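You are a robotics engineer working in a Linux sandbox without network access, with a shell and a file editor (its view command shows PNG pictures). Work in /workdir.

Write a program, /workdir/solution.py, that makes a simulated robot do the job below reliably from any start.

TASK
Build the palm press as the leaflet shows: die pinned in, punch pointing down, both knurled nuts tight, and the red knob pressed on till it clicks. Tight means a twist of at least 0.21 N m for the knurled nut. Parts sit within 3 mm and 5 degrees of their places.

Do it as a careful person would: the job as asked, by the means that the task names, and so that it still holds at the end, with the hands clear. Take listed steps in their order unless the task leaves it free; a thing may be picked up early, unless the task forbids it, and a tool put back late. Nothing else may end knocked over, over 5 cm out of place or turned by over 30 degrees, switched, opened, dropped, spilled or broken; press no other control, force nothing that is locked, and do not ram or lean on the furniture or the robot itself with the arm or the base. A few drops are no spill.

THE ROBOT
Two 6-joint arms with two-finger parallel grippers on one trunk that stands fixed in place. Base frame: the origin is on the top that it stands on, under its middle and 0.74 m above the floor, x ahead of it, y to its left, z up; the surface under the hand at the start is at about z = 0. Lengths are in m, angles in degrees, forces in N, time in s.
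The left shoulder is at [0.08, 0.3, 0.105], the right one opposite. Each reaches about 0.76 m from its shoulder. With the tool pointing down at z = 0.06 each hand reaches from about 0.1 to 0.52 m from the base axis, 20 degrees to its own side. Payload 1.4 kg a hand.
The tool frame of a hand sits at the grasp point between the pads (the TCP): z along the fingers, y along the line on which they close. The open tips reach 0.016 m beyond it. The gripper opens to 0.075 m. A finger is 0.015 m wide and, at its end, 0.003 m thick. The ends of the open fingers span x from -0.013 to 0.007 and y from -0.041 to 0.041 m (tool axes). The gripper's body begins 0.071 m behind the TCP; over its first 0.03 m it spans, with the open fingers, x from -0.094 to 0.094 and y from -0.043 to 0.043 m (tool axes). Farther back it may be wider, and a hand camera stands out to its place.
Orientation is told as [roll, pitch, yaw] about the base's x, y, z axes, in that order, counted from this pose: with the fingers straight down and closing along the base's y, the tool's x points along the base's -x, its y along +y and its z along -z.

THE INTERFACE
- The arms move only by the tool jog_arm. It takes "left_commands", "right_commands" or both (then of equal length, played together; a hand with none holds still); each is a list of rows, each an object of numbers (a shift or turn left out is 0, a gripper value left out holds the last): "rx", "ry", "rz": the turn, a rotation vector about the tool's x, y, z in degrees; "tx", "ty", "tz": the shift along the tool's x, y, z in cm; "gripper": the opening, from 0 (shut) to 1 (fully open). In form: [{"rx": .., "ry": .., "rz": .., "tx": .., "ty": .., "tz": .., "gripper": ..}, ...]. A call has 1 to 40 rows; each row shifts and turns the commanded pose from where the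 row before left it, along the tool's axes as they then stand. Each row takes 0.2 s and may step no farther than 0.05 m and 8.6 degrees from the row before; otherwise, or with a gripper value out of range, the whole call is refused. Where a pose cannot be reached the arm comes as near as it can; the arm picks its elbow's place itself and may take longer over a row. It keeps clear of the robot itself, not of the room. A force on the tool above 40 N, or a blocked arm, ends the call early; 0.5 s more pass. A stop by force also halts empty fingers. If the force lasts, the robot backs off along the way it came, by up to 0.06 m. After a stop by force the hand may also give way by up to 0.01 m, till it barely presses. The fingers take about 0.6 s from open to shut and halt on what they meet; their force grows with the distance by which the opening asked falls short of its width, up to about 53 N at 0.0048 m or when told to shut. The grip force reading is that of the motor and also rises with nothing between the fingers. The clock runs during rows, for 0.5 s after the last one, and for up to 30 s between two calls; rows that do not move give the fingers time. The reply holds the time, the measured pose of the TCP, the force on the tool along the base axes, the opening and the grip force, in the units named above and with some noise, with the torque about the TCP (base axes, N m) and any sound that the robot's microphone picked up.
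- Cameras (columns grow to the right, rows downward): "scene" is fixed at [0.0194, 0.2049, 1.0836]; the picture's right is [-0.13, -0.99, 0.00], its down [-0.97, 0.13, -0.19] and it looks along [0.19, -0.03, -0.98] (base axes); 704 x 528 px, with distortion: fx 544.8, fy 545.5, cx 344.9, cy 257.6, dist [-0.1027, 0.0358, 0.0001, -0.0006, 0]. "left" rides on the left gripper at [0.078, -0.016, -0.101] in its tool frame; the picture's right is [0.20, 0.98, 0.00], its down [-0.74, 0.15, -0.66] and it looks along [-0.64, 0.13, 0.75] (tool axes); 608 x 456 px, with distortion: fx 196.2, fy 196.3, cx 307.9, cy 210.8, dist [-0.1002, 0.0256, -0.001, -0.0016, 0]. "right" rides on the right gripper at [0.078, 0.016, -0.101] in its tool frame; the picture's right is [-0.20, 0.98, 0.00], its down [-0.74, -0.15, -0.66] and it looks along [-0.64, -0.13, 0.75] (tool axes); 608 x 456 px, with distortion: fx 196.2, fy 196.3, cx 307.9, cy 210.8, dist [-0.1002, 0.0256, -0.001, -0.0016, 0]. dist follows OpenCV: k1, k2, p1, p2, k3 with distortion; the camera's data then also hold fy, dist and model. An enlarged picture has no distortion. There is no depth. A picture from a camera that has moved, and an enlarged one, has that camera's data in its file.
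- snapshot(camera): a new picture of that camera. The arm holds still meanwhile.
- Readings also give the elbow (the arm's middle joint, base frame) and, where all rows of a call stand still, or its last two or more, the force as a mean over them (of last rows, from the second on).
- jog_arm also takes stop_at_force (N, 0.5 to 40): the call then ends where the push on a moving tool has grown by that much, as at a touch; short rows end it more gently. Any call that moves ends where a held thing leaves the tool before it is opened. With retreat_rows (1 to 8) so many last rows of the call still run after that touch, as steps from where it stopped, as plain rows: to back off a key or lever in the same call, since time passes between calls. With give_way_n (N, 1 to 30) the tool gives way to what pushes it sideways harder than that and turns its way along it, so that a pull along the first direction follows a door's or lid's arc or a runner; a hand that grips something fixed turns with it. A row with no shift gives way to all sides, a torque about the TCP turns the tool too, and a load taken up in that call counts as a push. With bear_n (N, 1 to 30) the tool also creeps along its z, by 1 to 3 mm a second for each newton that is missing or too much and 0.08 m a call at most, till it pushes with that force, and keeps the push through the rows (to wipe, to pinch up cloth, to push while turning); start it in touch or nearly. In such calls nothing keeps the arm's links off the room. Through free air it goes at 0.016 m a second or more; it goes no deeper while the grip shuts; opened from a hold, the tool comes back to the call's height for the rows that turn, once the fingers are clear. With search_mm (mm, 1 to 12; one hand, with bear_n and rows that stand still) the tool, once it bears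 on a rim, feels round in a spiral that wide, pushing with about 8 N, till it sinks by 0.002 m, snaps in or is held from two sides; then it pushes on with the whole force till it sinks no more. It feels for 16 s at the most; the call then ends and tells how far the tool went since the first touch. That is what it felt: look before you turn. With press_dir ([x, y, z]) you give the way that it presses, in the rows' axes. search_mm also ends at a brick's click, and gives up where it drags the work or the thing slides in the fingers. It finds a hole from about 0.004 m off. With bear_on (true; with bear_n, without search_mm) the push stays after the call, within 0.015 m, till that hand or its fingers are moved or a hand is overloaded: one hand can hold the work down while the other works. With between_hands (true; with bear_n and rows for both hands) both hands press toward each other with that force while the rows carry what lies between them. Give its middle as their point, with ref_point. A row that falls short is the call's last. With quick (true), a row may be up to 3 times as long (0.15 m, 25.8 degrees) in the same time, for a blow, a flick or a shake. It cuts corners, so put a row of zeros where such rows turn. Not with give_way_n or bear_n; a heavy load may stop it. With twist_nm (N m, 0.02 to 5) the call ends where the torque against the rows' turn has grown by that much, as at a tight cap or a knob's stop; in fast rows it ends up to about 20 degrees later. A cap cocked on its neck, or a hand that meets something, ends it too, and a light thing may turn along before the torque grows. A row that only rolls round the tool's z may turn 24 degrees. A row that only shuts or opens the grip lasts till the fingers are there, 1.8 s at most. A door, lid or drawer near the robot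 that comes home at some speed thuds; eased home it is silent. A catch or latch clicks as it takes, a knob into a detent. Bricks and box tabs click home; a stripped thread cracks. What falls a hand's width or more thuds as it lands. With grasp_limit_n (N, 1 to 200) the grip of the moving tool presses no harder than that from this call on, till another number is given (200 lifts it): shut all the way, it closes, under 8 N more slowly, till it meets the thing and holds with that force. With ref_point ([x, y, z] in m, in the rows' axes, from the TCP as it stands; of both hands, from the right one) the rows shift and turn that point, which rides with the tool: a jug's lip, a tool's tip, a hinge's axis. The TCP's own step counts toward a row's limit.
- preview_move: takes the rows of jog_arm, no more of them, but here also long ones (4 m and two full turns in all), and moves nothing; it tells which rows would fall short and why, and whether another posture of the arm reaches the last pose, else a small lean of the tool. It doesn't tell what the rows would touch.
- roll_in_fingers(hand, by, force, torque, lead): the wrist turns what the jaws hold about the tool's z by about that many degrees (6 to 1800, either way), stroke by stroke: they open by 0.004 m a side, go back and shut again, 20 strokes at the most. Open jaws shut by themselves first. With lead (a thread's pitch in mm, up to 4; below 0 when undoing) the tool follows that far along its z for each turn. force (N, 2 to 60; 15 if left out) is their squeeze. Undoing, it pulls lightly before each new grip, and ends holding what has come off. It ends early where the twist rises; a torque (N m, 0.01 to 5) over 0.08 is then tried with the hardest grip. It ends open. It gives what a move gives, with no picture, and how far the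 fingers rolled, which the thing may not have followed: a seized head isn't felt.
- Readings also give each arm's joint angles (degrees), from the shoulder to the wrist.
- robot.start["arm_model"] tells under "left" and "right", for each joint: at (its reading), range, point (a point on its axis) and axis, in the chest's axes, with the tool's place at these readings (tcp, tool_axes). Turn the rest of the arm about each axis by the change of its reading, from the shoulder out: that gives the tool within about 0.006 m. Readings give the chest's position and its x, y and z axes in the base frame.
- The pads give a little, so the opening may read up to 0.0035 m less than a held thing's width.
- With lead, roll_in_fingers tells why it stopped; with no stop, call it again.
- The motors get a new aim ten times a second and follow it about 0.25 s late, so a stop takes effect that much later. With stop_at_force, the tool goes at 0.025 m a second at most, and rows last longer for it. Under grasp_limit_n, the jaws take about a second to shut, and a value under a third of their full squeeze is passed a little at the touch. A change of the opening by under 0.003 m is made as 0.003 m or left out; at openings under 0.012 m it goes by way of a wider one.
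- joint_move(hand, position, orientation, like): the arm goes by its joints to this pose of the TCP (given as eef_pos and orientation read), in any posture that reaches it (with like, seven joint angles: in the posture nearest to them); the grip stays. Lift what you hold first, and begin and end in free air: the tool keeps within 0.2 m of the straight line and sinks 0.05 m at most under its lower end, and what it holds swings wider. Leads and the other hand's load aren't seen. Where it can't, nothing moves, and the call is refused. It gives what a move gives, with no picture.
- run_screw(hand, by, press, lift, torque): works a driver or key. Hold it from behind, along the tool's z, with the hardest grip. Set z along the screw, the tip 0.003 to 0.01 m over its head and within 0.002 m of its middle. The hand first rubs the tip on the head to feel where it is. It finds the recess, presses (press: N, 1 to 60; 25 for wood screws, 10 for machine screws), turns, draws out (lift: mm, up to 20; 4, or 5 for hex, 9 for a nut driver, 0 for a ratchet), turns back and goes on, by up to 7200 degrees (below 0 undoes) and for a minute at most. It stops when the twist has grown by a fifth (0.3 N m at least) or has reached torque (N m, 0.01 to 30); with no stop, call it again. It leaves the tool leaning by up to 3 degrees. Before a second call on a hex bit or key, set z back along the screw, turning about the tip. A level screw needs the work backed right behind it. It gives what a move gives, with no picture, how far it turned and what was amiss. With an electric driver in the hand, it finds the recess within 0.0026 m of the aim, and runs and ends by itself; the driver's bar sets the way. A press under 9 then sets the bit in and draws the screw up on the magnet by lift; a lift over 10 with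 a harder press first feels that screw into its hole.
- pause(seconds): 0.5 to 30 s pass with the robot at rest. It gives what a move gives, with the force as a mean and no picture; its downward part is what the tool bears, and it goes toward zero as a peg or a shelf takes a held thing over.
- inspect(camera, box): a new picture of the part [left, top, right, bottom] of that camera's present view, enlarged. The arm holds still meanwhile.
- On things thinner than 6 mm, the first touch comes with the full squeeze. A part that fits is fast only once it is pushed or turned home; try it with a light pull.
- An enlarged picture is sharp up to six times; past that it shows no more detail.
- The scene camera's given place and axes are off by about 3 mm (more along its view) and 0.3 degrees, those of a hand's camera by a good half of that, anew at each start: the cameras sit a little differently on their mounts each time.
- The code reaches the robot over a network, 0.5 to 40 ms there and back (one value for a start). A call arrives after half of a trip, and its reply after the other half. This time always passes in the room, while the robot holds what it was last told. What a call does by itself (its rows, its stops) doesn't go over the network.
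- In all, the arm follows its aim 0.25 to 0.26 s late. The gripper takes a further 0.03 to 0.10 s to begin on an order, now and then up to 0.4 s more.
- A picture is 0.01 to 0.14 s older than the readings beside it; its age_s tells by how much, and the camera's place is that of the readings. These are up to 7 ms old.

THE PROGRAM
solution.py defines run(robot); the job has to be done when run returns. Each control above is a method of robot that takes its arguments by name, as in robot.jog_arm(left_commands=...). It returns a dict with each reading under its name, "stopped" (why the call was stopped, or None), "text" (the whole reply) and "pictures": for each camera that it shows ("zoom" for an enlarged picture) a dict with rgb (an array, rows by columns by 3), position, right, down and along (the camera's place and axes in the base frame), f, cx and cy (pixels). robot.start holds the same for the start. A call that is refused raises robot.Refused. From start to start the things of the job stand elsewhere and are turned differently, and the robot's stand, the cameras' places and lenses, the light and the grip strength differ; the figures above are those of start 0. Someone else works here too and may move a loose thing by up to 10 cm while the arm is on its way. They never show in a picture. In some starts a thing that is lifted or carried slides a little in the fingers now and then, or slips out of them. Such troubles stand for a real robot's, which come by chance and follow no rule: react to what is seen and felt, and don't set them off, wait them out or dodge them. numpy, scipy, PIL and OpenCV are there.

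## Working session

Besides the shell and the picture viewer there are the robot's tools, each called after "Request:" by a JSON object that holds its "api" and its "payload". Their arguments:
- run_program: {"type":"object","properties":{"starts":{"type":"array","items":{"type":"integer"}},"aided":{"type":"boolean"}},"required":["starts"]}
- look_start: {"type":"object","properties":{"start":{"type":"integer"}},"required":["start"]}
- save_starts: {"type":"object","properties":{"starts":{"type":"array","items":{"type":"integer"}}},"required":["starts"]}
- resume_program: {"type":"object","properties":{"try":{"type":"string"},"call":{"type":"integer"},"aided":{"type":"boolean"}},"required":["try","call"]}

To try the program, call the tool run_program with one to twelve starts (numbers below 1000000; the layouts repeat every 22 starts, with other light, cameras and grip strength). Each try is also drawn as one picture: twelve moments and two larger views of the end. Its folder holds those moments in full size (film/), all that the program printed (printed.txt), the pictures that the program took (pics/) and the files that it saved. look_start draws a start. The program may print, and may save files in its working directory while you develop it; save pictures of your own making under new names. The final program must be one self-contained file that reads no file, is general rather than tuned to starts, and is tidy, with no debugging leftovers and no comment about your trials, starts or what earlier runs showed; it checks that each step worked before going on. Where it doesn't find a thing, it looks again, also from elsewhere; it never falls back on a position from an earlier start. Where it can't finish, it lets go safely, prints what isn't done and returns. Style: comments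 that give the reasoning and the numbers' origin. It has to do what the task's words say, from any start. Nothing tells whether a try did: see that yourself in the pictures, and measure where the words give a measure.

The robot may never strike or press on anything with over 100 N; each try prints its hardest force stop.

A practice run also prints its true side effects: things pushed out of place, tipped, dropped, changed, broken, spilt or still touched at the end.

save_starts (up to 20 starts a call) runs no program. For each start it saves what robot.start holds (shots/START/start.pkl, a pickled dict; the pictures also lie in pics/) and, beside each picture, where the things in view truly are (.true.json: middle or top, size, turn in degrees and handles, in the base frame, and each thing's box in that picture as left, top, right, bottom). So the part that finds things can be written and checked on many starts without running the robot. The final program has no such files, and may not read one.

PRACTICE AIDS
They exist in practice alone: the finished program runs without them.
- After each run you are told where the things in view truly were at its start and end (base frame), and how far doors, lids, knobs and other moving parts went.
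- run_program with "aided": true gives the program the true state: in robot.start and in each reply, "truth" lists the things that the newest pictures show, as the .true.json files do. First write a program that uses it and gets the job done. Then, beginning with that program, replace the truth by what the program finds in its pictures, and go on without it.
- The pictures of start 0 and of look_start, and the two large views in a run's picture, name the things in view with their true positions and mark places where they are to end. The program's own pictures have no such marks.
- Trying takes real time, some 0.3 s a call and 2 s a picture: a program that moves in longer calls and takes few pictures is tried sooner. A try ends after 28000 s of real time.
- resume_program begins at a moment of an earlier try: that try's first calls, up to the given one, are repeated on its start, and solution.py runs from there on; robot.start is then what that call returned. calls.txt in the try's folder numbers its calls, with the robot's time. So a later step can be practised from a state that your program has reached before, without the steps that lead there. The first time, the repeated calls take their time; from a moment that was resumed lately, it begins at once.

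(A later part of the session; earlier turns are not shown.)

```bash
cd /workdir/dev; cat src/70_handling.py | head -420
```

```text
# ---------------------------------------------------------------- choosing a grip

SPARE_GAP = 14 * MM     # the fingers open this much wider than the part to go round it
SQUEEZE = 8 * MM        # this much narrower to hold it; the full force comes from 4.8 mm on
LET_GO = 5 * MM         # and this much to let go of it in the press
LIFT = 45 * MM          # a part goes straight up so far: over its neighbours, the rod out of its block
# The table lets the hand lean about 40 degrees to its back and 50 to the camera's side.
ANY_TILT = (-44, -37, -30, -20, -10, 0, 10, 20, 30, 40, 47, 54)


class Grip:
    """The tool's pose in a part's frame, and the width that the fingers close on."""

    def __init__(self, T, width, liking=1.0, key=None, slant=(0, 0, 0)):
        self.T, self.width, self.liking, self.key, self.slant = T, width, liking, key, slant

    def over(self, T, height):
        """The tool's pose on its way down to the part at T; `slant` is that way's in the part's frame."""
        return pose(at=height * (UP + T[:3, :3] @ self.slant)) @ T @ self.T


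def closing_axes(kind, T, axis):
    """The directions, level or nearly, in which the fingers can close along this axis of a part at T."""
    if kind.round and not axis[2]:
        if abs(T[2, 2]) > 0.98:
            return [T[:3, :3] @ rz(angle * DEG) @ axis for angle in range(0, 360, 15)]
        across = np.cross(T[:3, 2], UP)
        return [across / norm(across), -across / norm(across)]
    return [T[:3, :3] @ axis * sense for sense in (1, -1) if abs(T[2, :3] @ axis) < 0.35]


def grips_on(kind, T, tilts, floor):
    """Ways to take a part that lies at T: pads level, fingers down or leaning along the pads."""
    floor = max(floor, apply(T, kind.corners)[:, 2].min())
    for number, (point, axis, width, below, liking) in enumerate(kind.grips):
        pinch = apply(T, point)
        for (way, closing), tilt in itertools.product(enumerate(closing_axes(kind, T, axis)), np.array(tilts) * DEG):
            rot = hand(pinch, np.arctan2(-closing[0], closing[1]), tilt)[:3, :3]
            rot = turn(np.cross(rot[:, 1], closing)) @ rot
            by_socket = kind is RAM and number == BY_SOCKET
            if by_socket:
                # The socket is only 8 mm long, so the tips' leading corner goes right up to the plate.
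                if rot[:, 2] @ T[:3, 2] > -0.55:
                    continue
                pad = np.array([-7 * MM * np.sign(rot[:, 0] @ T[:3, 2]), 0, TIP_DEPTH])
            else:
                # The lowest corner of the 14 mm wide tips stays 2.5 mm over the table. Where that
                # leaves too little of the pads on a low part, the pinch moves toward that corner.
                drop = min(below, pinch[2] - floor - 2.5 * MM) - 7 * MM * abs(np.sin(tilt))
                depth = max(TIP_DEPTH - drop / np.cos(tilt), 0)
                aside = min(max(depth - 14 * MM, 0) / max(np.tan(abs(tilt)), 0.1), 5 * MM) * np.sign(tilt)
                pad = np.array([aside, 0, min(depth, 14 * MM)])
            # Grips near 15 degrees give the camera its best view of the part in the fingers,
            # and a ram plate that stands upright is safer held by its plate.
            liked = liking * (1 - 0.25 * abs(tilt - 15 * DEG)) * (0.1 if by_socket and T[2, 2] > 0.9 else 1)
            pads = [(pad, liked)]
            if from_arms(pinch) < 0.12:
                # Next to an arm's foot the hand gains room by taking the part 4 mm off the pads' middle.
                along = np.cross(closing, UP)
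                off = pad - 4 * MM * np.sign(along @ from_foot(pinch)) * along @ rot
                pads += [(off, 0.7 * liked)] * bool(abs(off[0]) < 5 * MM and off[2] < 14.5 * MM)
            for pad, liked in pads:
                grip = inv(T) @ pose(rot, pinch - rot @ pad)
                # Grips that differ only by a turn of a round part serve alike at the other end.
                key = (number, *np.round(grip[2] * [20, 20, 20, 500]), round(norm(grip[:2, 3]) * 500),
                       0 if kind.round else way)
                yield Grip(grip, width, liked, key, 0.5 * UP * by_socket)


class Seat:
    """A part's place in the press: its pose T there, and how it gets there.

    entries: heights over T at which it meets something that it has to slip over or into, the
    first one first; marks: the points of the part that meet it; slides: it may be let go on the
    way down, once the post comes near the palm; flat: 0 to 1, the merit left to a hand that leans
    over 50 degrees there, which is low for parts that are better stood up on the table first;
    through: the part whose hole it passes first, and that hole's middle.
    """

    def __init__(self, table, kind, x, y, z, entries, marks=((0, 0, 0),), slides=False, hover=12, flat=0.1,
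                 through=None):
        self.kind, self.T = kind, table.base.T @ shift(x * MM, y * MM, z * MM)
        self.entries, self.marks, self.slides = np.array(entries) * MM, np.array(marks) * MM, slides
        self.hover, self.flat, self.through = self.entries[0] + hover * MM, flat, through
        self.relays = []    # where a part for it has been set down so far, to be taken another way

    def poses(self):
        turns = [spin(angle * DEG) for angle in range(0, 360, 15)] if self.kind.round else [np.eye(4)]
        return [self.T @ turned @ alike for turned in turns for alike in self.kind.alike]


def comfort(q):
    """0 to 1: room to the joints' ends, and distance from the wrist's singular sideways posture."""
    room = np.minimum(joint_room(q), 75 * DEG - np.abs(np.nan_to_num(q[..., 4]) - np.pi / 2)).min(-1)
    return ramp(room, 1.5 * DEG, 8.5 * DEG)


def joints_above(arm, tools, heights):
    """Joint angles for each tool pose raised by each of the heights."""
    raised_tools = np.repeat(np.array(tools)[:, None], len(heights), axis=1)
    raised_tools[..., 2, 3] += heights
    return arm.error.joints(raised_tools).reshape(len(tools), len(heights), 6)


def pick_merit(table, arm, thing, T, grip, q):
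    """0 to 1 for a pick with joint angles q (from the grip up); 0 where the hand has no room."""
    gap = min(grip.width + SPARE_GAP, FULL_GAP)
    room = table.clearance(arm, q, gap, table.standing(thing), floor=False).min()
    skin = apply(grip.T, hand_skin(arm.side, gap))
    itself = Thing(thing.kind, np.eye(4)).distance(skin).min()
    room = min(room, apply(T @ grip.T, BODY_SKIN[arm.side])[:, 2].min())
    clear = room > 2 * MM and itself > 1 * MM and apply(T, skin)[:, 2].min() > 1.5 * MM
    return np.interp(room / MM, (2, 6, 15), (0.05, 0.4, 1)) if clear else 0


def plan_seating(table, arm, seat, grip, thing, planned=()):
    """The best of the seat's equal poses for this grip: (merit, pose, height to let go at)."""
    poses = [T for T in [*planned, *seat.poses()] if (T @ grip.T)[2, 2] < 0.1]
    if not poses:
        return 0, None, None
    heights = np.linspace(0, seat.hover, int(seat.hover / (6 * MM)) + 2)
    q = joints_above(arm, [T @ grip.T for T in poses], heights[[0, -1]])
    if seat.kind is NUT:
        # There has to be room for a quarter turn clockwise.
        q = np.hstack([q, joints_above(arm, [T @ spin(-90 * DEG) @ grip.T for T in poses], [0])])
    # The nearer arm is the stiffer and the more exact one.
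    merits = (comfort(q) * (1 - 0.3 * np.abs(np.nan_to_num(q[:, 0, 5])) / np.pi)
              * (1.25 - norm(seat.T[:2, 3] - ARM_BASE[arm.side][:2])))
    merits *= np.interp([np.arccos(-(T @ grip.T)[2, 2] * 0.999) / DEG for T in poses], (42, 50), (1, seat.flat))
    if seat.through:
        # From straight above the camera sees only the head of a pin or rod, and not how it leans.
        ray = apply(grip.T @ arm.error.seat(), (0, 0, 0)) - seat.kind.middle
        merits *= ramp(np.arctan2(norm(ray[:2]), ray[2]), 12 * DEG, 28 * DEG)
    best = 0, None, None
    for k in np.argsort(-merits)[:8]:
        if merits[k] <= best[0]:
            break
        path = joints_above(arm, [poses[k] @ grip.T], heights)[0]
        room = table.clearance(arm, np.nan_to_num(path), grip.width + LET_GO, table.standing(thing))
        lowest = 0
        if seat.slides:
            lowest = 1 + max(np.flatnonzero(room < 5 * MM), default=-1)
            if lowest >= len(heights) or heights[lowest] > 60 * MM:
                continue
        least = room[lowest:].min()
        merit = merits[k] * np.interp(least, (-1 * MM, 0, 5 * MM), (0, 0.5, 1)) * (1 - 3 * heights[lowest])
        if merit > best[0]:
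            best = merit, poses[k], heights[lowest]
    return best


def reachable_grips(table, thing, T, tilts):
    """(merit, arm, grip, joint path) for each grip on the part at T that an arm reaches; best first."""
    options, grips = [], list(grips_on(thing.kind, T, tilts, table.floor(apply(T, thing.kind.middle))))
    for arm in table.arms if grips else ():
        paths = arm.error.joints([grip.over(T, height) for grip in grips
                                  for height in np.linspace(0, LIFT, 4)]).reshape(-1, 4, 6)
        for grip, path, ease in zip(grips, paths, comfort(paths)):
            if ease > 0:
                liking = grip.liking * (1 - 0.1 * abs(path[0, 5]) / np.pi)
                liking *= 0.1 ** sum(np.abs(path[0] - q).max() < 20 * DEG for q in arm.shunned)
                options.append((ease * liking, arm, grip, path))
    return sorted(options, key=lambda option: -option[0])


class Plan:
    """Which arm takes a part by which grip, the pose it goes to, and how far over it it is let go."""

    def __init__(self, merit=0.0, arm=None, grip=None, goal=None, release=0.0):
        self.merit, self.arm, self.grip, self.goal, self.release = merit, arm, grip, goal, release


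def tipped(kind, T):
    """How far a part is from upright; lying on a face that it is gripped by counts as worse."""
    on_grip_face = not kind.round and abs(T[2, :3] @ kind.grips[0][1]) > 0.7
    return min(lean_of(T @ alike) for alike in kind.alike) + 45 * DEG * on_grip_face


def plan_direct(table, thing, T, seat, seatings):
    """The best way from pose T on the table straight to the seat; `seatings` saves work between calls."""
    best = Plan()
    tilts = ANY_TILT if tipped(thing.kind, T) > 30 * DEG else range(-10, 41, 10)
    for merit, arm, grip, path in reachable_grips(table, thing, T, tilts):
        if merit <= best.merit:
            break
        if (arm, grip.key) not in seatings:
            seatings[arm, grip.key] = grip, plan_seating(table, arm, seat, grip, thing)
        like, (seating, goal, release) = seatings[arm, grip.key]
        if merit * seating > best.merit:
            merit *= seating * pick_merit(table, arm, thing, T, grip, path)
            if merit > best.merit:
                best = Plan(merit, arm, grip, goal @ spin(yaw_of(like.T @ inv(grip.T)) * thing.kind.round), release)
    return best


def free_spots(table, thing):
    """Places on the table with room for the part and a hand, well apart, the roomiest first."""
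    spots = np.mgrid[0.14:0.43:0.02, -0.5:0.51:0.02, 0.01:0.02].reshape(3, -1).T
    room = nearest(spots[:, None], table.standing(thing) + MAST + KEPT_OUT, 0.2) - thing.kind.radius
    merit = np.minimum(room, 0.06) - 0.3 * np.abs(from_arms(spots) - 0.28) - 0.03 * np.abs(spots[:, 1])
    chosen = []
    for k in np.argsort(-merit):
        if room[k] > 10 * MM and all(norm(spots[k] - other) > 0.06 for other in chosen):
            chosen.append(spots[k])
    return chosen[:12]


def ways_to_set_down(arm, kind, T, grip):
    """Poses over the origin that a turn about the closing axis brings the part into.

    Yields (merit, the rest, the pose to let go at). Where the hand would meet the table first, the
    part is let go a little short of its rest or a few millimetres over it, and settles by itself.
    """
    closing, skin = grip.T[:3, 1], apply(grip.T, hand_skin(arm.side, grip.width + LET_GO))
    ups = [(rest @ alike)[2, :3] for rest, alike in itertools.product(kind.rests, kind.alike)]
    if kind.round and abs(closing[2]) < 0.5:
        ups = [np.cross(closing, UP) * side * norm(up[:2]) + up[2] * UP for up in ups for side in (1, -1)]
    elif kind.round:
        ups = [T[2, :3]]
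    for k, up in enumerate(ups):
        if abs(up @ closing) > 0.1 or any(up @ earlier > 0.99 for earlier in ups[:k]):
            continue
        rot, options = tipping(T[:3, :3] @ up).T @ T[:3, :3], []
        for short in (0, 8, -8, 16, -16):
            goal = kind.resting(rot @ turn(closing * short * DEG))
            drop = max(3 * MM - apply(goal, skin)[:, 2].min(), 0)
            options.append((1 - abs(short) / 40 - drop / (20 * MM), kind.resting(rot), raised(goal, drop)))
        merit, rest, goal = max(options, key=lambda option: option[0])
        # The pin and the rod stand on a few millimetres, so they are not stood up from lying.
        stood_up = kind in (PIN, ROD) and up[2] > 0.9 and T[2, 2] < 0.9
        if merit > 0.2 and (goal @ grip.T)[2, 2] < -0.5 and not stood_up:
            yield merit, rest, goal


def placings(spots):
    return [shift(*spot[:2]) @ spin(yaw * DEG) for spot in spots for yaw in range(0, 360, 30)]


def plan_relay(table, thing, seat, seatings):
    """A place and pose on the table from which the part can be seated, or else stands more upright."""
    kind, best, tried = thing.kind, Plan(), {}
    places = placings([spot for spot in free_spots(table, thing)
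                       if all(norm(spot[:2] - earlier[:2]) > 0.04 for earlier in seat.relays[-3:])])
    now = tipped(kind, thing.T)
    options = []
    for merit, arm, grip, path in reachable_grips(table, thing, thing.T, ANY_TILT):
        if len(options) > 150:
            break
        merit *= pick_merit(table, arm, thing, thing.T, grip, path)
        for ease, rest, goal in ways_to_set_down(arm, kind, thing.T, grip) if merit and places else ():
            if tipped(kind, rest) < now + 15 * DEG:
                options.append((merit * ease, arm, grip, rest, goal))
    for merit, arm, grip, rest, goal in sorted(options, key=lambda option: -option[0]):
        # Without a way on to the seat, a move is still worth something if it rights the part,
        # and a little if it only gives the fingers more room.
        anyway = 0.1 if tipped(kind, rest) < now - 35 * DEG else 0.002
        q = joints_above(arm, [place @ goal @ grip.T for place in places], np.linspace(0, LIFT, 4))
        merits, looked = merit * comfort(q) * np.linspace(1, 0.9, len(q)), 0
        for k in np.argsort(-merits):
            if merits[k] * (1 if len(tried) < 40 else anyway) <= best.merit or looked >= 6:
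                break
            value = merits[k] * pick_merit(table, arm, thing, places[k] @ goal, grip, q[k])
            if value > best.merit:
                name, looked = tuple(np.round((places[k] @ rest)[:3].ravel(), 2)), looked + 1
                if name not in tried and len(tried) < 40:
                    tried[name] = plan_direct(table, thing, places[k] @ rest, seat, seatings).merit
                value *= max(min(tried.get(name, 0) / 0.5, 1), anyway)
                if value > best.merit:
                    best = Plan(value, arm, grip, places[k] @ goal)
                if value > 0.7 * merit:
                    return best
    return best


# ---------------------------------------------------------------- picking up

class NotThere(Trouble):
    """A thing is not where it was taken to be."""

    def __init__(self, text, thing):
        super().__init__(text)
        self.thing = thing


def lookalikes(table, kind, T):
    """What a part seen from afar may turn out to be."""
    middle = apply(T, kind.middle)
    there = shift(*middle[:2], table.floor(middle))
    if kind in (COLLAR, SPRING) and abs(T[2, 2]) > 0.9:
        # From straight above the two look alike; a view from close by shows their heights.
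        return [Thing(twin, there) for twin in (COLLAR, SPRING)]
    if kind is RAM and lean_of(T) > 5 * DEG:
        # The plate shows from afar, but hardly on which side its dark punch is.
        return [Thing(RAM, there @ spin(heading_of(T) + yaw) @ rest) for rest in RAM.rests for yaw in (0, np.pi)]
    if kind in table.astray:
        return [Thing(kind, there @ way) for rest in kind.rests for way in ways_to_lie(kind, rest)]
    return []


def measure_lying(table, arm, thing, covariance, slide):
    """Measure a part from the hand that is about to take it; returns the new covariance."""
    kind = thing.kind
    picture = among_things(table, arm, arm.look(thing.corners, 6 + slide / MM), thing)
    merit, T = Clues(picture, thing.middle, kind.radius / 25).slide(kind, thing.T, slide)
    T, agreement, covariance = max(
        (fit(kind.solids, start, [picture], covariance, (10, 7, 5, 3, 3, 2), kind.middle) for start in (T, thing.T)),
        key=lambda result: result[1])
    keep_lying(picture, kind, T)
    note("lying", picture, kind, T, merit=merit, ag=agreement, moved=between(thing.T, T), at=apply(T, kind.middle))
    if slide > 10 * MM and (others := lookalikes(table, kind, T)):
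        best = best_guess(picture, [Thing(kind, T), *others], 10 * MM, 13)
        if best and best.score > LIKELY and (best.kind is not kind or all(
                (best.T @ alike)[:3, 2] @ T[:3, 2] < 0.98 for alike in kind.alike)):
            thing.kind, thing.T, thing.score = best.kind, best.T, best.score
            raise Trouble(f"from close by it is a {best.kind.name} that leans {lean_of(best.T) / DEG:.0f} degrees")
    if merit + agreement < 0.85:
        raise NotThere(f"the {kind.name} is not where it was seen", thing)
    thing.T = T
    return covariance


def fit_held(picture, kind, T, tool):
    """The pose and agreement of a part last known at T, which may have slid or turned along the pads."""
    reaches = (14, 10, 7, 5, 3, 3, 2)
    best = fit(kind.solids, T, [picture], spread(1.5, 1.0, 1.5, 1.5), reaches, kind.middle)[:2]
    pinch, axes = apply(tool, (0, 0, 9 * MM)), np.kron(np.eye(2), tool[:3, :3])
    along_pads = axes @ np.diag(np.r_[np.array([2, 0.7, 2]) * MM, np.array([1, 3, 1]) * DEG] ** 2) @ axes.T
    slides = np.mgrid[-7:8, -0.6:0.7:0.6, -4:13].reshape(3, -1).T * MM @ tool[:3, :3].T
    tips = [pose(at=pinch) @ pose(turn(tool[:3, 1] * tip * DEG)) @ pose(at=-pinch) for tip in range(-24, 25, 3)]
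    clues, to_beat = Clues(picture, pinch, 0.6 * MM), best[1] + 0.06
    for _, start in sorted((clues.shifted(kind, tip @ T, slides) for tip in tips), key=lambda pair: -pair[0])[:3]:
        slid = fit(kind.solids, start, [picture], along_pads, reaches[1:], apply(inv(start), pinch))[:2]
        # A shift along the view only changes the size a little, so it takes more to be believed.
        ray = (pinch - picture.eye) / norm(pinch - picture.eye)
        merit = slid[1] - 0.02 * abs((apply(slid[0] @ inv(T), pinch) - pinch) @ ray) / MM
        if merit > to_beat:
            best, to_beat = slid, merit
    return best


def measure_held(table, arm):
    """Measure how the part sits in the fingers."""
    thing, tool = arm.held, arm.pose
    kind, thing.T = thing.kind, tool @ arm.grip
    if kind is SPRING:
        # Its coils give no clear edges; its bore leaves 2.5 mm of play on the stud for what it may slide.
        return
    picture = arm.look(thing.corners, 12)
    picture.hiders += [(other.kind.solids, other.T) for other in table.things if other.built or other is table.base]
    T, agreement = fit_held(picture, kind, thing.T, tool)
    note("held", picture, kind, T, ag=agreement, moved=between(thing.T, T), grip=apply(inv(tool) @ T, kind.middle))
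    keep_held(picture, arm, T)
    if agreement < max(0.3, 0.45 * thing.agreement):
        raise Trouble(f"the {kind.name} does not sit in the fingers as it was taken")
    thing.T, thing.agreement, arm.grip = T, agreement, inv(tool) @ T


def pick(table, arm, thing, grip):
    gap = min(grip.width + SPARE_GAP, FULL_GAP)
    table.travel(arm, arm.error.joints(grip.over(thing.T, LIFT))[0], gap)
    covariance = measure_lying(table, arm, thing, doubt_of(thing.T, 5, 4) + spread(0, 1.7, 0.5, 0), 15 * MM)
    arm.line(grip.over(thing.T, 20 * MM))
    if thing.kind is not SPRING:    # from this near its coils would be taken for its rims
        measure_lying(table, arm, thing, covariance + spread(1, 0.5, 0.3, 0.3), 3 * MM)
    try:
        arm.line(grip.over(thing.T, 2 * MM), 6 * MM)
        arm.settle(thing.T @ grip.T, 0.8 * MM)
    except Barred:
        # Next to an arm's foot the last millimetres may be barred; the pads are wide enough for 3.
        if norm(between(thing.T @ grip.T, arm.pose)[:3]) > 3 * MM:
            raise
    before = arm.pose
    arm.width = grip.width
    arm.set_gap(grip.width + 3 * MM)
    arm.set_gap(grip.width - SQUEEZE, 3 * MM)
    note("shut", gap=arm.opening, force=arm.reply[arm.side + "_grip_force"], aim=between(thing.T @ grip.T, before),
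         pulled=between(before, arm.pose))
    if not arm.holding:
        raise NotThere(f"the fingers closed to {arm.opening / MM:.0f} mm on the {thing.kind.name}", thing)
    # The pads take out what the hand was off across them; what it was off along them stays.
    off = inv(arm.pose) @ thing.T @ grip.T
    arm.grip = pose(ry(turn_of(off[:3, :3])[1]), off[:3, 3] * [1, 0, 1]) @ inv(grip.T)
    arm.held, thing.agreement, thing.score = thing, 0.0, 2.0
    measure_held(table, arm)
    arm.line(raised(arm.pose, LIFT), 6 * MM)
    if not arm.holding:
        raise Trouble(f"the {thing.kind.name} stayed behind")
    if table.floor(thing.middle):
        table.withdraw(arm)


def lower(arm, goal, height, step, patience=0):
    """Go down the line over `goal` to this height; False if the part is held up on the way.

    A part that is held up beside that line gets `patience` more nudges toward it.
    """
    stalls = 0
    for _ in range(30):
        now = arm.height_over(goal)
        if now < height + 1.5 * MM:
            return True
        aim = max(height, now - (1.5 * MM if stalls else step))
        arm.line(raised(goal, aim) @ inv(arm.grip), 3 * MM, free=False)
        note("lower", aim=aim, off=between(raised(goal, aim), arm.pose @ arm.grip), force=arm.reply[arm.side + "_contact_force"], push=arm.push)
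        astray = norm(between(goal, arm.pose @ arm.grip)[:2])
        if astray > 6 * MM:
            raise Trouble(f"the {arm.held.kind.name} is pushed {astray / MM:.0f} mm aside")
        stalls = stalls + 1 if arm.height_over(goal) - aim > 0.7 * (now - aim) and arm.push > 3 * MM else 0
        if stalls > patience * (astray > 0.7 * MM):
            break
    return False


def let_go(table, arm, T):
    """Stop pushing, open the fingers a little and go up; the part is left at T."""
    relaxed = arm.joints(arm.pose)[0] + arm.bias
    arm.send([relaxed + arm.bearing(arm.q)])
    # The lead that bore the part's weight goes as the fingers open.
```

```bash
cd /workdir/dev; sed -n 420,640p src/70_handling.py; cat src/80_fastening.py
```

```text
    # The lead that bore the part's weight goes as the fingers open.
    arm.send([relaxed] * 3, arm.opening + np.array([0.5, 1, 1]) * (LET_GO + 2 * MM))
    arm.held.T, arm.held = T, None
    table.withdraw(arm)


def set_down(table, arm, goal):
    """Put the held part on the table at about this pose.

    Unless it rests on a flat face there, it may still roll or tip; then it is forgotten, and the
    place where to look for it is returned.
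    """
    thing = arm.held
    table.travel(arm, arm.error.joints(raised(goal, LIFT) @ inv(arm.grip))[0])
    above = raised(goal, 10 * MM) @ inv(arm.grip)
    arm.line(above, 6 * MM)
    arm.settle(above, 1.5 * MM)
    # The table's height is known to a few millimetres here, so feel for it.
    lower(arm, goal, -10 * MM, 3 * MM)
    let_go(table, arm, raised(arm.pose @ arm.grip, -arm.height_over(goal)))
    faces = [(rest @ alike)[2, :3] for rest, alike in itertools.product(thing.kind.rests, thing.kind.alike)]
    faces = [up for up in faces if abs(up[2] if thing.kind.round else np.abs(up).max()) > 0.999]
    if np.max(faces @ goal[2, :3]) > np.cos(3 * DEG) and abs(thing.corners[:, 2].min()) < 3 * MM:
        return None
    return table.lose(thing, thing.middle)


def put_aside(table, arm):
    """Set the held part down on a free spot, if the arm can in one of its resting poses."""
    thing, grip = arm.held, Grip(inv(arm.grip), arm.width)
    thing.T = arm.pose @ arm.grip
    goals = [goal for _, _, goal in ways_to_set_down(arm, thing.kind, thing.T, grip)]
    goals.sort(key=lambda goal: tipped(thing.kind, goal))
    for goal in [*goals, thing.kind.resting(thing.T[:3, :3])]:
        poses = [place @ goal for place in placings(free_spots(table, thing))]
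        q = joints_above(arm, [T @ grip.T for T in poses], np.linspace(0, LIFT, 4))
        for k in np.argsort(-comfort(q), kind="stable")[:20]:
            if comfort(q[k]) > 0 and table.clearance(arm, q[k], arm.width, table.standing()).min() > -MM:
                return set_down(table, arm, poses[k])
    raise Trouble(f"there is no place to set the {thing.kind.name} down")


# ---------------------------------------------------------------- seating

def stud_points(table):
    """For each stud, points on its tip and its foot."""
    return [apply(table.base.T, np.array([(x + dx, y + dy, z) for z in (POST_TOP + 8, STUD_TOP)
                                          for dx, dy in ((4, 0), (-4, 0), (0, 4), (0, -4))]) * MM)
            for x, y in POSTS]


def with_press(table, arm, picture):
    """Tell the picture about the parts that are built in or held."""
    if arm.held:
        arm.held.T = arm.pose @ arm.grip
    picture.hiders = picture.hiders + [(t.kind.solids, t.T) for t in table.things
                                       if t.built or t is arm.held]
    return picture


def sight_press(table, arm, doubt):
    """Correct the hand's pose, which may be `doubt` mm off, by pictures of the base and the studs."""
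    view = with_press(table, arm, arm.view())
    studs = [points for points in stud_points(table) if view.shows(points).mean() > 0.3]
    pictures = [arm.look(table.base.corners)] + [arm.look(points, 12) for points in studs]
    camera, agreement, _ = locate_camera(
        table, [with_press(table, arm, picture) for picture in pictures], [table.base.T],
        spread(doubt, doubt, doubt / 4, doubt / 4), (16, 10, 6, 4, 3, 2))
    # Built-in parts cover much of the base; few edges suffice if they lie just where they should.
    moved = norm(apply(arm.view().T @ inv(camera), table.base.middle) - table.base.middle)
    if agreement < (0.25 if moved < 2 * doubt * MM else 0.4):
        raise NotThere("the press is not where it was seen", table.base)
    arm.fix = camera @ inv(arm.error.tool(arm.q)[0] @ arm.error.seat())


def beside(table, arm, tool):
    """A pose near `tool` from which the held part does not cover the studs."""
    def studs_in_view(T):
        view = arm.view(T)
        view.hiders = [(arm.held.kind.solids, T @ arm.grip)]
        return with_press(table, arm, view).shows(np.vstack(stud_points(table))).mean()

    options = [tool @ shift(y=y * MM) for y in (0, 25, -25, 35, -35)]
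    options = [T for T in options if joint_room(arm.joints(T))[0] > DEG and table.clearance(
        arm, arm.joints(T), arm.width, table.standing(), arm.load)[0] > 6 * MM] or [tool]
    return max(options, key=lambda T: studs_in_view(T) - 8 * norm(T[:3, 3] - tool[:3, 3]))


def hover(table, arm, seat, goal):
    """Carry the part over its seat, steered by pictures of it and of the press."""
    waiting = beside(table, arm, raised(goal, seat.hover) @ inv(arm.grip))
    table.travel(arm, arm.error.joints(waiting)[0])
    arm.settle(waiting, 2.5 * MM)
    measure_held(table, arm)
    sight_press(table, arm, 2)
    above = raised(goal, seat.hover) @ inv(arm.grip)
    arm.line(above, 6 * MM)
    arm.settle(above, 1 * MM if seat.hover > seat.entries[0] + 20 * MM else 2.5 * MM)


def over_hole(table, arm, kind, hole, goal):
    """The goal, moved to where this hole of a built-in part is seen: that part has play in its place."""
    host, hole = next(thing for thing in table.things if thing.built and thing.kind is kind), np.array(hole) * MM
    around = apply(host.T, hole) + 22 * MM * np.vstack([np.eye(3)[:2], -np.eye(3)[:2]])
    picture = among_things(table, arm, arm.look(around), host)
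    T, agreement, _ = fit(kind.solids, host.T, [picture], spread(1.2, 0.4, 0.2, 1.2), (14, 10, 7, 5, 3, 3, 2),
                          kind.middle)
    off = (apply(T, hole) - goal[:3, 3])[:2]
    note("hole", picture, kind, T, ag=agreement, off=off, moved=between(host.T, T))
    return shift(*off) @ goal if agreement > 0.4 and norm(off) < 3.5 * MM else goal


def line_up(table, arm, seat, goal, entry):
    """Look again, and bring the part's marks to 2.5 mm over what they have to enter. Returns the goal for that."""
    measure_held(table, arm)
    sight_press(table, arm, 0.6)
    if seat.through and entry == seat.entries[0]:
        goal = over_hole(table, arm, *seat.through, goal)
    above = raised(goal, entry + 2.5 * MM) @ inv(arm.grip)
    arm.line(above, 4 * MM)
    arm.settle(above, 0.5 * MM, apply(arm.grip, seat.marks))
    note("start", off=between(above, arm.pose))
    return goal


def centre_on_stud(arm, above):
    """Touch the stud inside the held ring from four sides; the middle tells how the ring truly sits."""
    for axis in rz(heading_of(arm.pose)).T[:2]:
        touches = []
        for sense in (1, -1):
            # The play is 2.5 mm each way, the ring may be as far off, and friction takes 2 mm.
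            arm.line(pose(at=sense * 7 * MM * axis) @ above @ inv(arm.grip), 3 * MM, free=False)
            touches.append((apply(arm.pose @ arm.grip, (0, 0, 8 * MM)) - above[:3, 3]) @ axis)
        note("touch", a=touches[0], b=touches[1])
        arm.grip = inv(arm.pose) @ pose(at=-np.mean(touches) * axis) @ arm.pose @ arm.grip
    arm.line(above @ inv(arm.grip), 3 * MM)
    arm.settle(above @ inv(arm.grip), 0.5 * MM, apply(arm.grip, [(0, 0, 0)]))


def enter(table, arm, seat, goal, entry, depth):
    """Get the part past one thing that it has to slip over or into, down to `depth` over its seat."""
    def past():
        return arm.height_over(goal) < max(entry - 4 * MM, depth + 1.5 * MM)

    # A ring that has the stud inside it cannot be far off, so it is tried without another look.
    on_stud, aim = seat.slides and entry < seat.entries[0], goal
    for attempt, aside in enumerate((0, 3.5, -7, 10.5, -14)):
        if not on_stud:
            if seat.kind is SPRING:
                # It is not measured in the fingers, so try to either side along the pads.
                arm.grip = shift(aside * MM) @ arm.grip
            aim = line_up(table, arm, seat, goal, entry)
        elif attempt:
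            centre_on_stud(arm, raised(goal, arm.height_over(goal)))
        if lower(arm, aim, depth, 4 * MM, 2) or past():
            return
        rim = max(arm.height_over(goal), entry)
        # The robot's own search is a last resort where it misleads: it takes a spring's giving way
        # for the hole, and it tips the pin and the rod in the fingers while nothing guides them.
        if attempt > 1 or not (seat.kind is SPRING or seat.through and entry == seat.entries[0]):
            arm.feel_for_hole()
            note("felt", off=between(goal, arm.pose @ arm.grip), text=arm.reply["stopped"])
            if norm(between(goal, arm.pose @ arm.grip)[:2]) > 10 * MM:
                raise Trouble(f"the {seat.kind.name} has slid off")
            if past():
                return
        arm.line(raised(goal, rim + 3.5 * MM) @ inv(arm.grip), 4 * MM, free=False)
    raise Trouble(f"the {seat.kind.name} does not go in")


def insert(table, arm, seat, goal, release):
    """Lower the part over or into each thing that it meets, down to `release` over its seat."""
    def go_down(height, short):
        if not lower(arm, goal, height, 15 * MM) and arm.height_over(goal) > height + short:
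            raise Trouble(f"the {seat.kind.name} is held up {arm.height_over(goal) / MM:.0f} mm over its place")

    for entry in seat.entries[seat.entries >= release]:
        go_down(entry + 4 * MM, 8 * MM)
        enter(table, arm, seat, goal, entry, max(release, entry - 6 * MM))
    # A ring that is on its post finds the rest of the way by itself.
    go_down(release, 50 * MM if seat.slides else 5 * MM)
    note("down", by=arm.height_over(goal))


def seen_at(table, arm, thing, T, higher):
    """Look for a part at pose T in the press, or up to so much higher. Returns its pose, or None."""
    kind = thing.kind

    def shown(tool):
        view = among_things(table, arm, arm.view(tool), thing)
        return view.shows(apply(T, kind.skin)).mean()

    def best_fit(starts):
        picture = arm.look(np.vstack([apply(start, kind.corners) for start in starts]), 10)
        among_things(table, arm, picture, thing)
        seen, agreement = max((fit(kind.solids, start, [picture], spread(1, 2.5, 1.5, 1.5), (14, 10, 7, 5, 3, 3, 2),
                                   kind.middle)[:2] for start in starts), key=lambda result: result[1])
        note("after", picture, kind, seen, ag=agreement, off=between(T, seen), shown=shown(arm.pose))
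        return seen, agreement

    others = sorted(views_of_base(table, arm), key=lambda q: -shown(arm.error.tool(q)[0]))[:2]
    elsewhere = [*(raised(T, height) for height in np.arange(0, higher, 5 * MM)),
                 *(pose(at=rz(angle) @ [4 * MM, 0, 0]) @ raised(T, height)
                   for angle in np.arange(4) * np.pi / 2 for height in (0, 5 * MM))]
    found = [(None, 0.35)]
    for q in [None] * int(shown(arm.pose) > 0.4) + others:
        if q is not None:
            table.travel(arm, q, FULL_GAP)
        sight_press(table, arm, 2)
        seen, agreement = best_fit([T])
        if agreement > 0.35 and norm(apply(seen, kind.middle) - apply(T, kind.middle)) < 2.7 * MM:
            return seen
        found.append(best_fit(elsewhere))
    return max(found, key=lambda result: result[1])[0]


# ---------------------------------------------------------------- screwing on a nut

# Twists in N m, over what the wrist's friction shows while the nut runs free. The job asks for
# 0.21; the margin is for the reading's error.
TWIST_AIM, TWIST_ENOUGH = 0.48, 0.33


def twist_home(arm, goal, idle):
    """Wind the soft wrist up 3 degrees at a time. Returns the greatest twist that the nut bore."""
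    start, axis, borne = arm.pose, pose(at=goal[:3, 3]), 0.0
    for angle in np.arange(3, 46, 3) * DEG:
        aim = axis @ spin(-angle) @ inv(axis) @ start
        if joint_room(arm.joints(aim))[0] < DEG:
            break
        stopped = arm.send(arm.joints(aim)[[0, 0, 0]] + arm.bias)
        twist, lag = arm.reply[arm.side + "_torque"][2] - idle, between(aim, arm.pose)[5]
        note("twist", twist=str(round(twist, 2)), lag=lag / DEG, why=stopped)
        # A twist that is real also bends the wrist, by about 11 degrees for each N m.
        if lag > 2.5 * DEG:
            borne = max(borne, twist)
        if stopped or borne > TWIST_AIM:
            break
    arm.go_slack()
    return borne


def screw_on(table, arm, seat, goal):
    """Set the held nut on its stud and run it down, in clockwise strokes as long as the arm makes."""
    def turned(angles):
        # The pads are long enough to hold the nut all along its 7 mm of thread from one height.
        return arm.joints([raised(goal, 3 * MM) @ spin(angle) @ inv(arm.grip) for angle in angles])

    def now():
        return yaw_of(inv(goal) @ arm.pose @ arm.grip)

    def swing(angle):
        """With open fingers, turn the hand round the stud to this angle."""
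        arm.set_gap(arm.width + 9 * MM, 30 * MM)
        path = turned(np.linspace(now(), angle, int(abs(angle - now()) / (8 * DEG)) + 2)[1:])
        # A swing that ends short only makes the next stroke shorter.
        with contextlib.suppress(Trouble):
            arm.follow(path)

    def regrip(angle):
        swing(angle)
        arm.set_gap(arm.width - SQUEEZE, 30 * MM)
        if not arm.holding:
            raise Trouble("the nut is no longer on its stud")

    line_up(table, arm, seat, goal, seat.entries[0])
    lower(arm, goal, 0, 3 * MM, 2)
    note("on stud", by=arm.height_over(goal))
    angles = np.arange(120, -150, -6) * DEG
    q = turned(angles)
    barred = (comfort(q[:, None]) < 0.3) | (
        table.clearance(arm, np.nan_to_num(q), arm.width + 9 * MM, table.standing()) < 0)
    first = angles[barred & (angles > 0)].min(initial=126 * DEG) - 6 * DEG
    last = angles[barred & (angles < 0)].max(initial=-150 * DEG) + 6 * DEG
    if last > -45 * DEG:
        raise Trouble("the hand has no room to turn the nut")
    start, total, borne, idle = 0, 0, 0, []
    # The thread is 5.5 turns long.
    while total < 9 * 2 * np.pi and borne < TWIST_ENOUGH:
        stroke = turned(np.arange(start, last - DEG, -6 * DEG))
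        stopped = arm.send(arm.with_lead(stroke, free=False), twist_nm=0.3)
        total += max(start - now(), 30 * DEG)
        note("stroke", total=total / DEG, tq=str(arm.reply[arm.side + "_torque"][2]), why=stopped, off=between(goal, arm.pose @ arm.grip))
        if stopped:
            regrip(min(first, last + 70 * DEG))
            borne = twist_home(arm, goal, np.clip(np.median(idle or [0.15]), 0.05, 0.3))
        else:
            idle.append(arm.reply[arm.side + "_torque"][2])
        if borne < TWIST_ENOUGH:
            regrip(start := first)
    if borne < TWIST_ENOUGH:
        raise Trouble("the nut turns without getting tight")
    swing(0)
    print(f"The nut is tight: it bore {borne:.2f} N m after {total / (2 * np.pi):.1f} turns.")


# ---------------------------------------------------------------- pressing on the knob

def bear_down(arm, T, force):
    """Push the held part, whose pose is to stay T, straight down with this force.

    The wrist is far softer than the shoulder, so a command that merely lies lower would tip the
    hand. Instead each joint is led by the torque that this force asks of it.
    """
    q = arm.joints(T @ inv(arm.grip))[0]
    if joint_room(q) < 0:
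        raise Trouble(f"the {arm.side} arm cannot press there")
    lead = arm.lifting(q, -force)
    aim = q + arm.bias + lead + arm.slack * np.clip(lead / (0.5 * DEG), -1, 1)
    return arm.send(np.linspace(inverse(arm.side, arm.command)[0], aim, 4)[[1, 2, 3, 3]])


def press_on(table, arm, seat, goal):
    """Slip the held knob over the rod's tip and press, harder by 3 N a step, till it clicks."""
    heard, force = len(arm.sounds), 1
    insert(table, arm, seat, goal, 0)
    # 28 N here reads as about 31 N, safely under the robot's own stop at 40 N.
    while force < 28 and not {"snap", "click"} & set(arm.sounds[heard:]):
        force += 3
        stopped = bear_down(arm, raised(goal, arm.height_over(goal)), force)
        note("press", force=force, off=between(goal, arm.pose @ arm.grip), f=arm.reply[arm.side + "_contact_force"], why=stopped, heard=arm.sounds[heard:])
        if stopped:
            break
    # The ram has sunk on its springs; let it rise again gently.
    for force in range(force - 4, -1, -4):
        bear_down(arm, raised(goal, arm.height_over(goal)), force)
    if not {"snap", "click"} & set(arm.sounds[heard:]):
        raise Trouble("the knob does not click")
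```

```bash
cd /workdir/dev; cat src/90_job.py src/60_survey.py
```

```text
# ---------------------------------------------------------------- the job

def seats_of(table):
    """The leaflet's steps in their order, with heights from the sizes of the parts below each."""
    def on_posts(kind, z, entries, **options):
        return [Seat(table, kind, x, y, z, entries, **options) for x, y in POSTS]

    def holes(z):
        return [(0, POST_Y, z), (0, -POST_Y, z)]

    # A ring meets first the stud's tip and then the post's shoulder, 21 mm lower.
    return [Seat(table, DIE, POST_X, 0, PLATE_TOP, [5.5], [(-18, 0, 0), (18, 0, 0)], hover=85),
            Seat(table, PIN, PIN_X, 0, 12.6, [17, 11.4], hover=75, flat=0.7, through=(DIE, (-38, 0, 5.6))),
            *on_posts(COLLAR, 24, [124, 103], slides=True),
            *on_posts(SPRING, 44, [104, 83], slides=True),
            Seat(table, RAM, POST_X, 0, 68, [64, 43], holes(16), flat=0.7),
            *on_posts(SPACER, 98, [50, 29], slides=True),
            Seat(table, CROSSHEAD, POST_X, 0, 128, [20], holes(0)),
            *on_posts(NUT, 140, [8], flat=0.03),
            Seat(table, ROD, POST_X, 0, 98, [42, 8], flat=0.7, through=(CROSSHEAD, (0, 0, 12))),
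            Seat(table, KNOB, POST_X, 0, 171, [12], hover=8)]


def loose_ones(table, kind, near):
    """The parts of a kind that are still to go in; looks for one, first near a point, if none is known."""
    def known():
        return [thing for thing in table.best(kind) if not thing.built]

    if near is not None:
        look_over(table, [kind], near, 0.16)
    for _ in range(2):
        if not known():
            table.astray.add(kind)
            look_over(table, [kind])
    if not known():
        raise Trouble(f"no {kind.name} is to be seen")
    # One that lies in the press has to be out of the way first.
    return [thing for thing in known() if table.floor(thing.middle)] or known()


def take(table, plan, thing):
    """Pick the part; a posture in which that went wrong is avoided from then on."""
    posture = plan.arm.error.joints(thing.T @ plan.grip.T)[0]
    try:
        pick(table, plan.arm, thing, plan.grip)
    except Trouble as trouble:
        if not isinstance(trouble, NotThere):
            plan.arm.shunned.append(posture)
        raise


def fetch(table, seat, near):
    """Take a part for this seat; one that no grip brings there is first set down another way.

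    Returns the arm and the planned pose in the press.
    """
    for _ in range(6):
        loose, seatings = loose_ones(table, seat.kind, near), {}
        plan, thing = max(((plan_direct(table, thing, thing.T, seat, seatings), thing) for thing in loose),
                          key=lambda pair: pair[0].merit)
        relay = Plan()
        if plan.merit < 0.12:
            relay, other = max(((plan_relay(table, thing, seat, seatings), thing) for thing in loose),
                               key=lambda pair: pair[0].merit)
        for p, t in [(plan, thing)] + ([(relay, other)] if relay.merit else []): note("=====plan" if p is plan else "=====relay", kind=seat.kind, merit=p.merit * 1000, at=t.middle, lean=round(lean_of(t.T) / DEG), how=p.arm and (p.arm.side, p.grip.key[0], round(tilt_of(t.T @ p.grip.T) / DEG), round(heading_of(t.T @ p.grip.T) / DEG), round(tilt_of(p.goal @ p.grip.T) / DEG), round(heading_of(p.goal @ p.grip.T) / DEG), round(lean_of(p.goal) / DEG)), release=p.release)
        # Each setting down that has not helped makes the next one worth less.
        if plan.merit > 0.3 ** (1 + len(seat.relays)) * relay.merit:
            take(table, plan, thing)
            return plan.arm, plan.goal
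        if not relay.merit:
            break
        take(table, relay, other)
        seat.relays.append(apply(relay.goal, seat.kind.middle))
        near = set_down(table, relay.arm, relay.goal)
    raise NotThere(f"no grip brings the {seat.kind.name} to its place", thing)


def place(table, arm, seat, goal, release):
    """Build the held part in, let go of it and make sure by a picture that it sits."""
    thing = arm.held
    hover(table, arm, seat, goal)
    if seat.kind is NUT:
        screw_on(table, arm, seat, goal)
    elif seat.kind is KNOB:
        press_on(table, arm, seat, goal)
    else:
        insert(table, arm, seat, goal, release)
    let_go(table, arm, goal)
    confirm(table, arm, seat, thing, goal, seat.kind in (NUT, KNOB))


def confirm(table, arm, seat, thing, goal, fastened):
    """Count the part as built in if a picture shows it in its place; else note where it is."""
    thing.T = goal
    seen = seen_at(table, arm, thing, goal, seat.entries[0] + 5 * MM)
    if seen is None and not fastened:
        table.astray.add(thing.kind)
        raise NotThere(f"the {thing.kind.name} is not seen in its place", thing)
    off = 0 if seen is None else norm(apply(seen, thing.kind.middle) - thing.middle)
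    # A nut that has tightened and a knob that has clicked are home, and must not be pulled at.
    thing.built = fastened or off < 3 * MM and thing.kind not in (NUT, KNOB)
    if thing.kind is ROD or not thing.built:
        thing.T = seen
    if not thing.built:
        raise Trouble(f"the {thing.kind.name} sits loose, {off / MM:.0f} mm off its place")


def fell_home(table, seat, near):
    """Whether a part that slipped out right over its seat has dropped into it."""
    if norm(near[:2] - seat.T[:2, 3]) > 25 * MM:
        return False
    thing = Thing(seat.kind, seat.T)
    table.things.append(thing)
    confirm(table, min(table.arms, key=lambda arm: norm(arm.pose[:3, 3] - near)), seat, thing, seat.T, False)
    return True


def recover(table, trouble):
    """Bring the hands clear after a trouble. Returns where a part that is gone was last, and if it fell."""
    near, fell = None, False
    if isinstance(trouble, NotThere) and trouble.thing in table.things and trouble.thing is not table.base:
        near = trouble.thing.middle
        table.things.remove(trouble.thing)
        table.disproved.append(trouble.thing)
    for arm in table.arms:
        if arm.held and not arm.holding:
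            near, fell = table.lose(arm.held, apply(arm.pose @ arm.grip, arm.held.kind.middle)), True
            arm.held = None
        if table.clearance(arm, arm.q, arm.opening, table.standing(), arm.load)[0] < 15 * MM or arm.pose[2, 3] < 0.1:
            arm.go_slack()
            if not arm.held:
                arm.set_gap(max(arm.opening, arm.width + LET_GO))
            table.withdraw(arm)
            arm.go_slack()
    return near, fell


def build_in(table, seat):
    """One step of the leaflet, tried again after whatever went wrong."""
    near, misses, trouble = None, 0, None
    if seat.kind is KNOB:
        # The rod has play in its socket, so the knob goes to where its tip was seen.
        seat.T[:2, 3] = apply(table.best(ROD)[0].T, (0, 0, 85 * MM))[:2]
    for _ in range(12):
        try:
            if trouble:
                last, trouble = trouble, None
                (near, fell), misses = recover(table, last), misses + 1
                if fell and fell_home(table, seat, near):
                    return
            arm, planned = next((arm for arm in table.arms if arm.held), None), []
            if arm is None:
                arm, goal = fetch(table, seat, near)
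                planned, misses = [goal], 0
            merit, goal, release = plan_seating(table, arm, seat, Grip(inv(arm.grip), arm.width), arm.held, planned)
            note("seating", merit=merit * 1000, release=release)
            if merit and misses < 2:
                return place(table, arm, seat, goal, release)
            # It may be held another way than is thought, so it gets a close look before the next pick.
            table.astray.add(seat.kind)
            near = put_aside(table, arm)
        except (Trouble, table.scene.robot.Refused) as error:
            print(f"Trouble with the {seat.kind.name}: {error}.")
            note("TROUBLE", why=str(error))
            trouble = error
    if trouble:
        recover(table, trouble)
    raise Trouble(f"the {seat.kind.name} could not be built in")


def clear_hands(table):
    """Set down what is held and draw both arms in, as far as that can be done."""
    for arm in table.arms:
        try:
            if arm.held:
                put_aside(table, arm)
            table.park(arm)
        except (Trouble, arm.robot.Refused) as trouble:
            print(f"The {arm.side} arm stays where it is: {trouble}.")


def run(robot):
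    table, left = Table(robot), ["every part"]
    try:
        set_up(table)
        seats = seats_of(table)
        for number, seat in enumerate(seats):
            left = [later.kind.name for later in seats[number:]]
            save_state(table, number)
            build_in(table, seat)
        print("The press is built.")
    except Exception as trouble:    # whatever it was, the hands have to be cleared
        print(f"Stopped: {trouble}. Not built in: {', '.join(left)}.")
        note("STOP", why=traceback.format_exc()[-900:])
    clear_hands(table)


# ---------------------------------------------------------------- learning the arms' errors

def locate_camera(table, pictures, starts, covariance, reaches):
    """Fit the base from each start; returns the camera's true pose, the agreement and the covariance."""
    picture = pictures[0]
    seen, agreement, covariance = max(
        (fit(BASE.solids, start, pictures, covariance, reaches, apply(inv(start), picture.eye))
         for start in starts), key=lambda result: result[1])
    camera = table.base.T @ inv(seen) @ picture.T
    for each in pictures: note("base", each, BASE, seen, ag=agreement, moved=between(picture.T, camera))
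    return camera, agreement, covariance


def learn_from_base(table, arm, loose):
    """One sighting for the arm's error model; `loose` while the camera may be several degrees off."""
    picture = arm.look(table.base.corners, 25 if loose else 10)
    base = table.base.T
    starts = [base]
    if loose:
        clues = Clues(picture, base[:3, 3], 2.5 * MM)
        for _ in range(2):
            middle = picture.project(base[:3, 3])
            old, new = picture.rays([middle, middle + clues.match(BASE, base, 20)[1]])
            swing = turn(np.cross(old, new) / norm(old) / norm(new))
            base = pose(swing, picture.eye - swing @ picture.eye) @ base
        starts = [nudged(base, np.r_[0, 0, 0, new / norm(new) * roll * DEG]) for roll in (0, -4, 4)]
    camera, agreement, covariance = locate_camera(
        table, [picture], starts, spread(20, 20, 5, 5) if loose else spread(5, 5, 1.5, 1.5),
        (20, 14, 10, 8, 5, 4, 3, 2) if loose else (10, 6, 4, 3, 2))
    if agreement > 0.55:
        arm.error.learn(arm.q, camera, covariance)
    return agreement > 0.55


def views_of_base(table, arm):
    """Postures that differ in every joint and from which the hand's camera sees the base."""
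    toward = np.arctan2(*(table.base.T[:3, 3] - ARM_BASE[arm.side])[1::-1])
    # Heading (from the line to the base), tilt, the tool's distance from the base, its height.
    for heading, tilt, back, height in ((0, 25, 60, 230), (-45, 30, 40, 240), (-85, 15, 0, 220),
                                        (-20, 45, 100, 220), (20, 20, 130, 210), (50, 35, 40, 230),
                                        (90, 15, 30, 215), (10, 25, -10, 215)):
        heading = toward + heading * DEG
        at = table.base.T[:3, 3] + rz(heading) @ [-back * MM, 0, height * MM]
        # The wrist bends only so far: lean the hand outward till the arm reaches the pose.
        poses = [nudged(hand(at, heading, tilt * DEG), np.r_[0, 0, 0, rz(toward) @ [0, -lean * DEG, 0]])
                 for lean in range(0, 40, 5)]
        q = arm.error.joints(poses)
        q = q[joint_room(q) > 4 * DEG][:1]
        if len(q) and table.clearance(arm, q, FULL_GAP, table.standing())[0] > 25 * MM:
            yield q[0]


def calibrate(table, arm):
    learnt = 0
    for q in views_of_base(table, arm):
        table.travel(arm, q)
        learnt += learn_from_base(table, arm, loose=learnt < 3)
    if learnt < 4:
        raise Trouble(f"the {arm.side} hand's camera does not make out the press base")


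def find_base(table, camera):
    """Look for the base with this camera; a hand first goes high up in front of the mast."""
    for arm in table.arms:
        table.park(arm)
        arm.error.forget()
    table.things, table.base = [], None
    if camera in table.arms:
        table.travel(camera, np.r_[60 * DEG, LIFTED, 50 * DEG])
    survey(table, camera, [BASE])
    if not table.things:
        raise Trouble("the press base is not in view")
    T, view = table.best(BASE)[0].T, camera.view()
    if view.rough:
        # The base stands level, so its seeming lean is the camera's own.
        T = pose(at=view.eye) @ pose(tipping(T[:3, 2]).T) @ pose(at=-view.eye) @ T
    table.base = Thing(BASE, shift(*T[:2, 3]) @ spin(yaw_of(T)))
    table.things = [table.base]


def square_up(table):
    """Move the world so that the feet of the arms learnt so far stand where they are said to.

    The arms know better than the first view where on the table the base is, and how it is turned.
    """
    learnt = [arm.error for arm in table.arms if arm.error.sightings]
    seen, said = np.array([error.foot for error in learnt]), np.array([ARM_BASE[error.side] for error in learnt])
    move = shift(*said.mean(0)[:2]) @ spin(np.arctan2(*(seen[0] - seen[-1])[:2])) @ shift(*-seen.mean(0)[:2])
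    table.base.T = move @ table.base.T
    for error in learnt:
        error.move_world(move)


def set_up(table):
    """Find the base, learn both arms' errors from it, and look the table over."""
    for camera in (table.scene, *table.arms):
        try:
            find_base(table, camera)
            for arm in table.arms:
                calibrate(table, arm)
                square_up(table)
            pictures = []
            for arm in table.arms[::-1]:
                table.travel(arm, np.r_[35 * DEG, LIFTED, 0])
                pictures.append(arm.snapshot())
            find_leaflet(table, pictures)
            table.things += [Thing(wall, shift(*table.base.T[:2, 3])) for wall in WALLS]
            return look_over(table, [*PARTS, BLOCK, REST])
        except Trouble as trouble:
            last = trouble
    raise last
```

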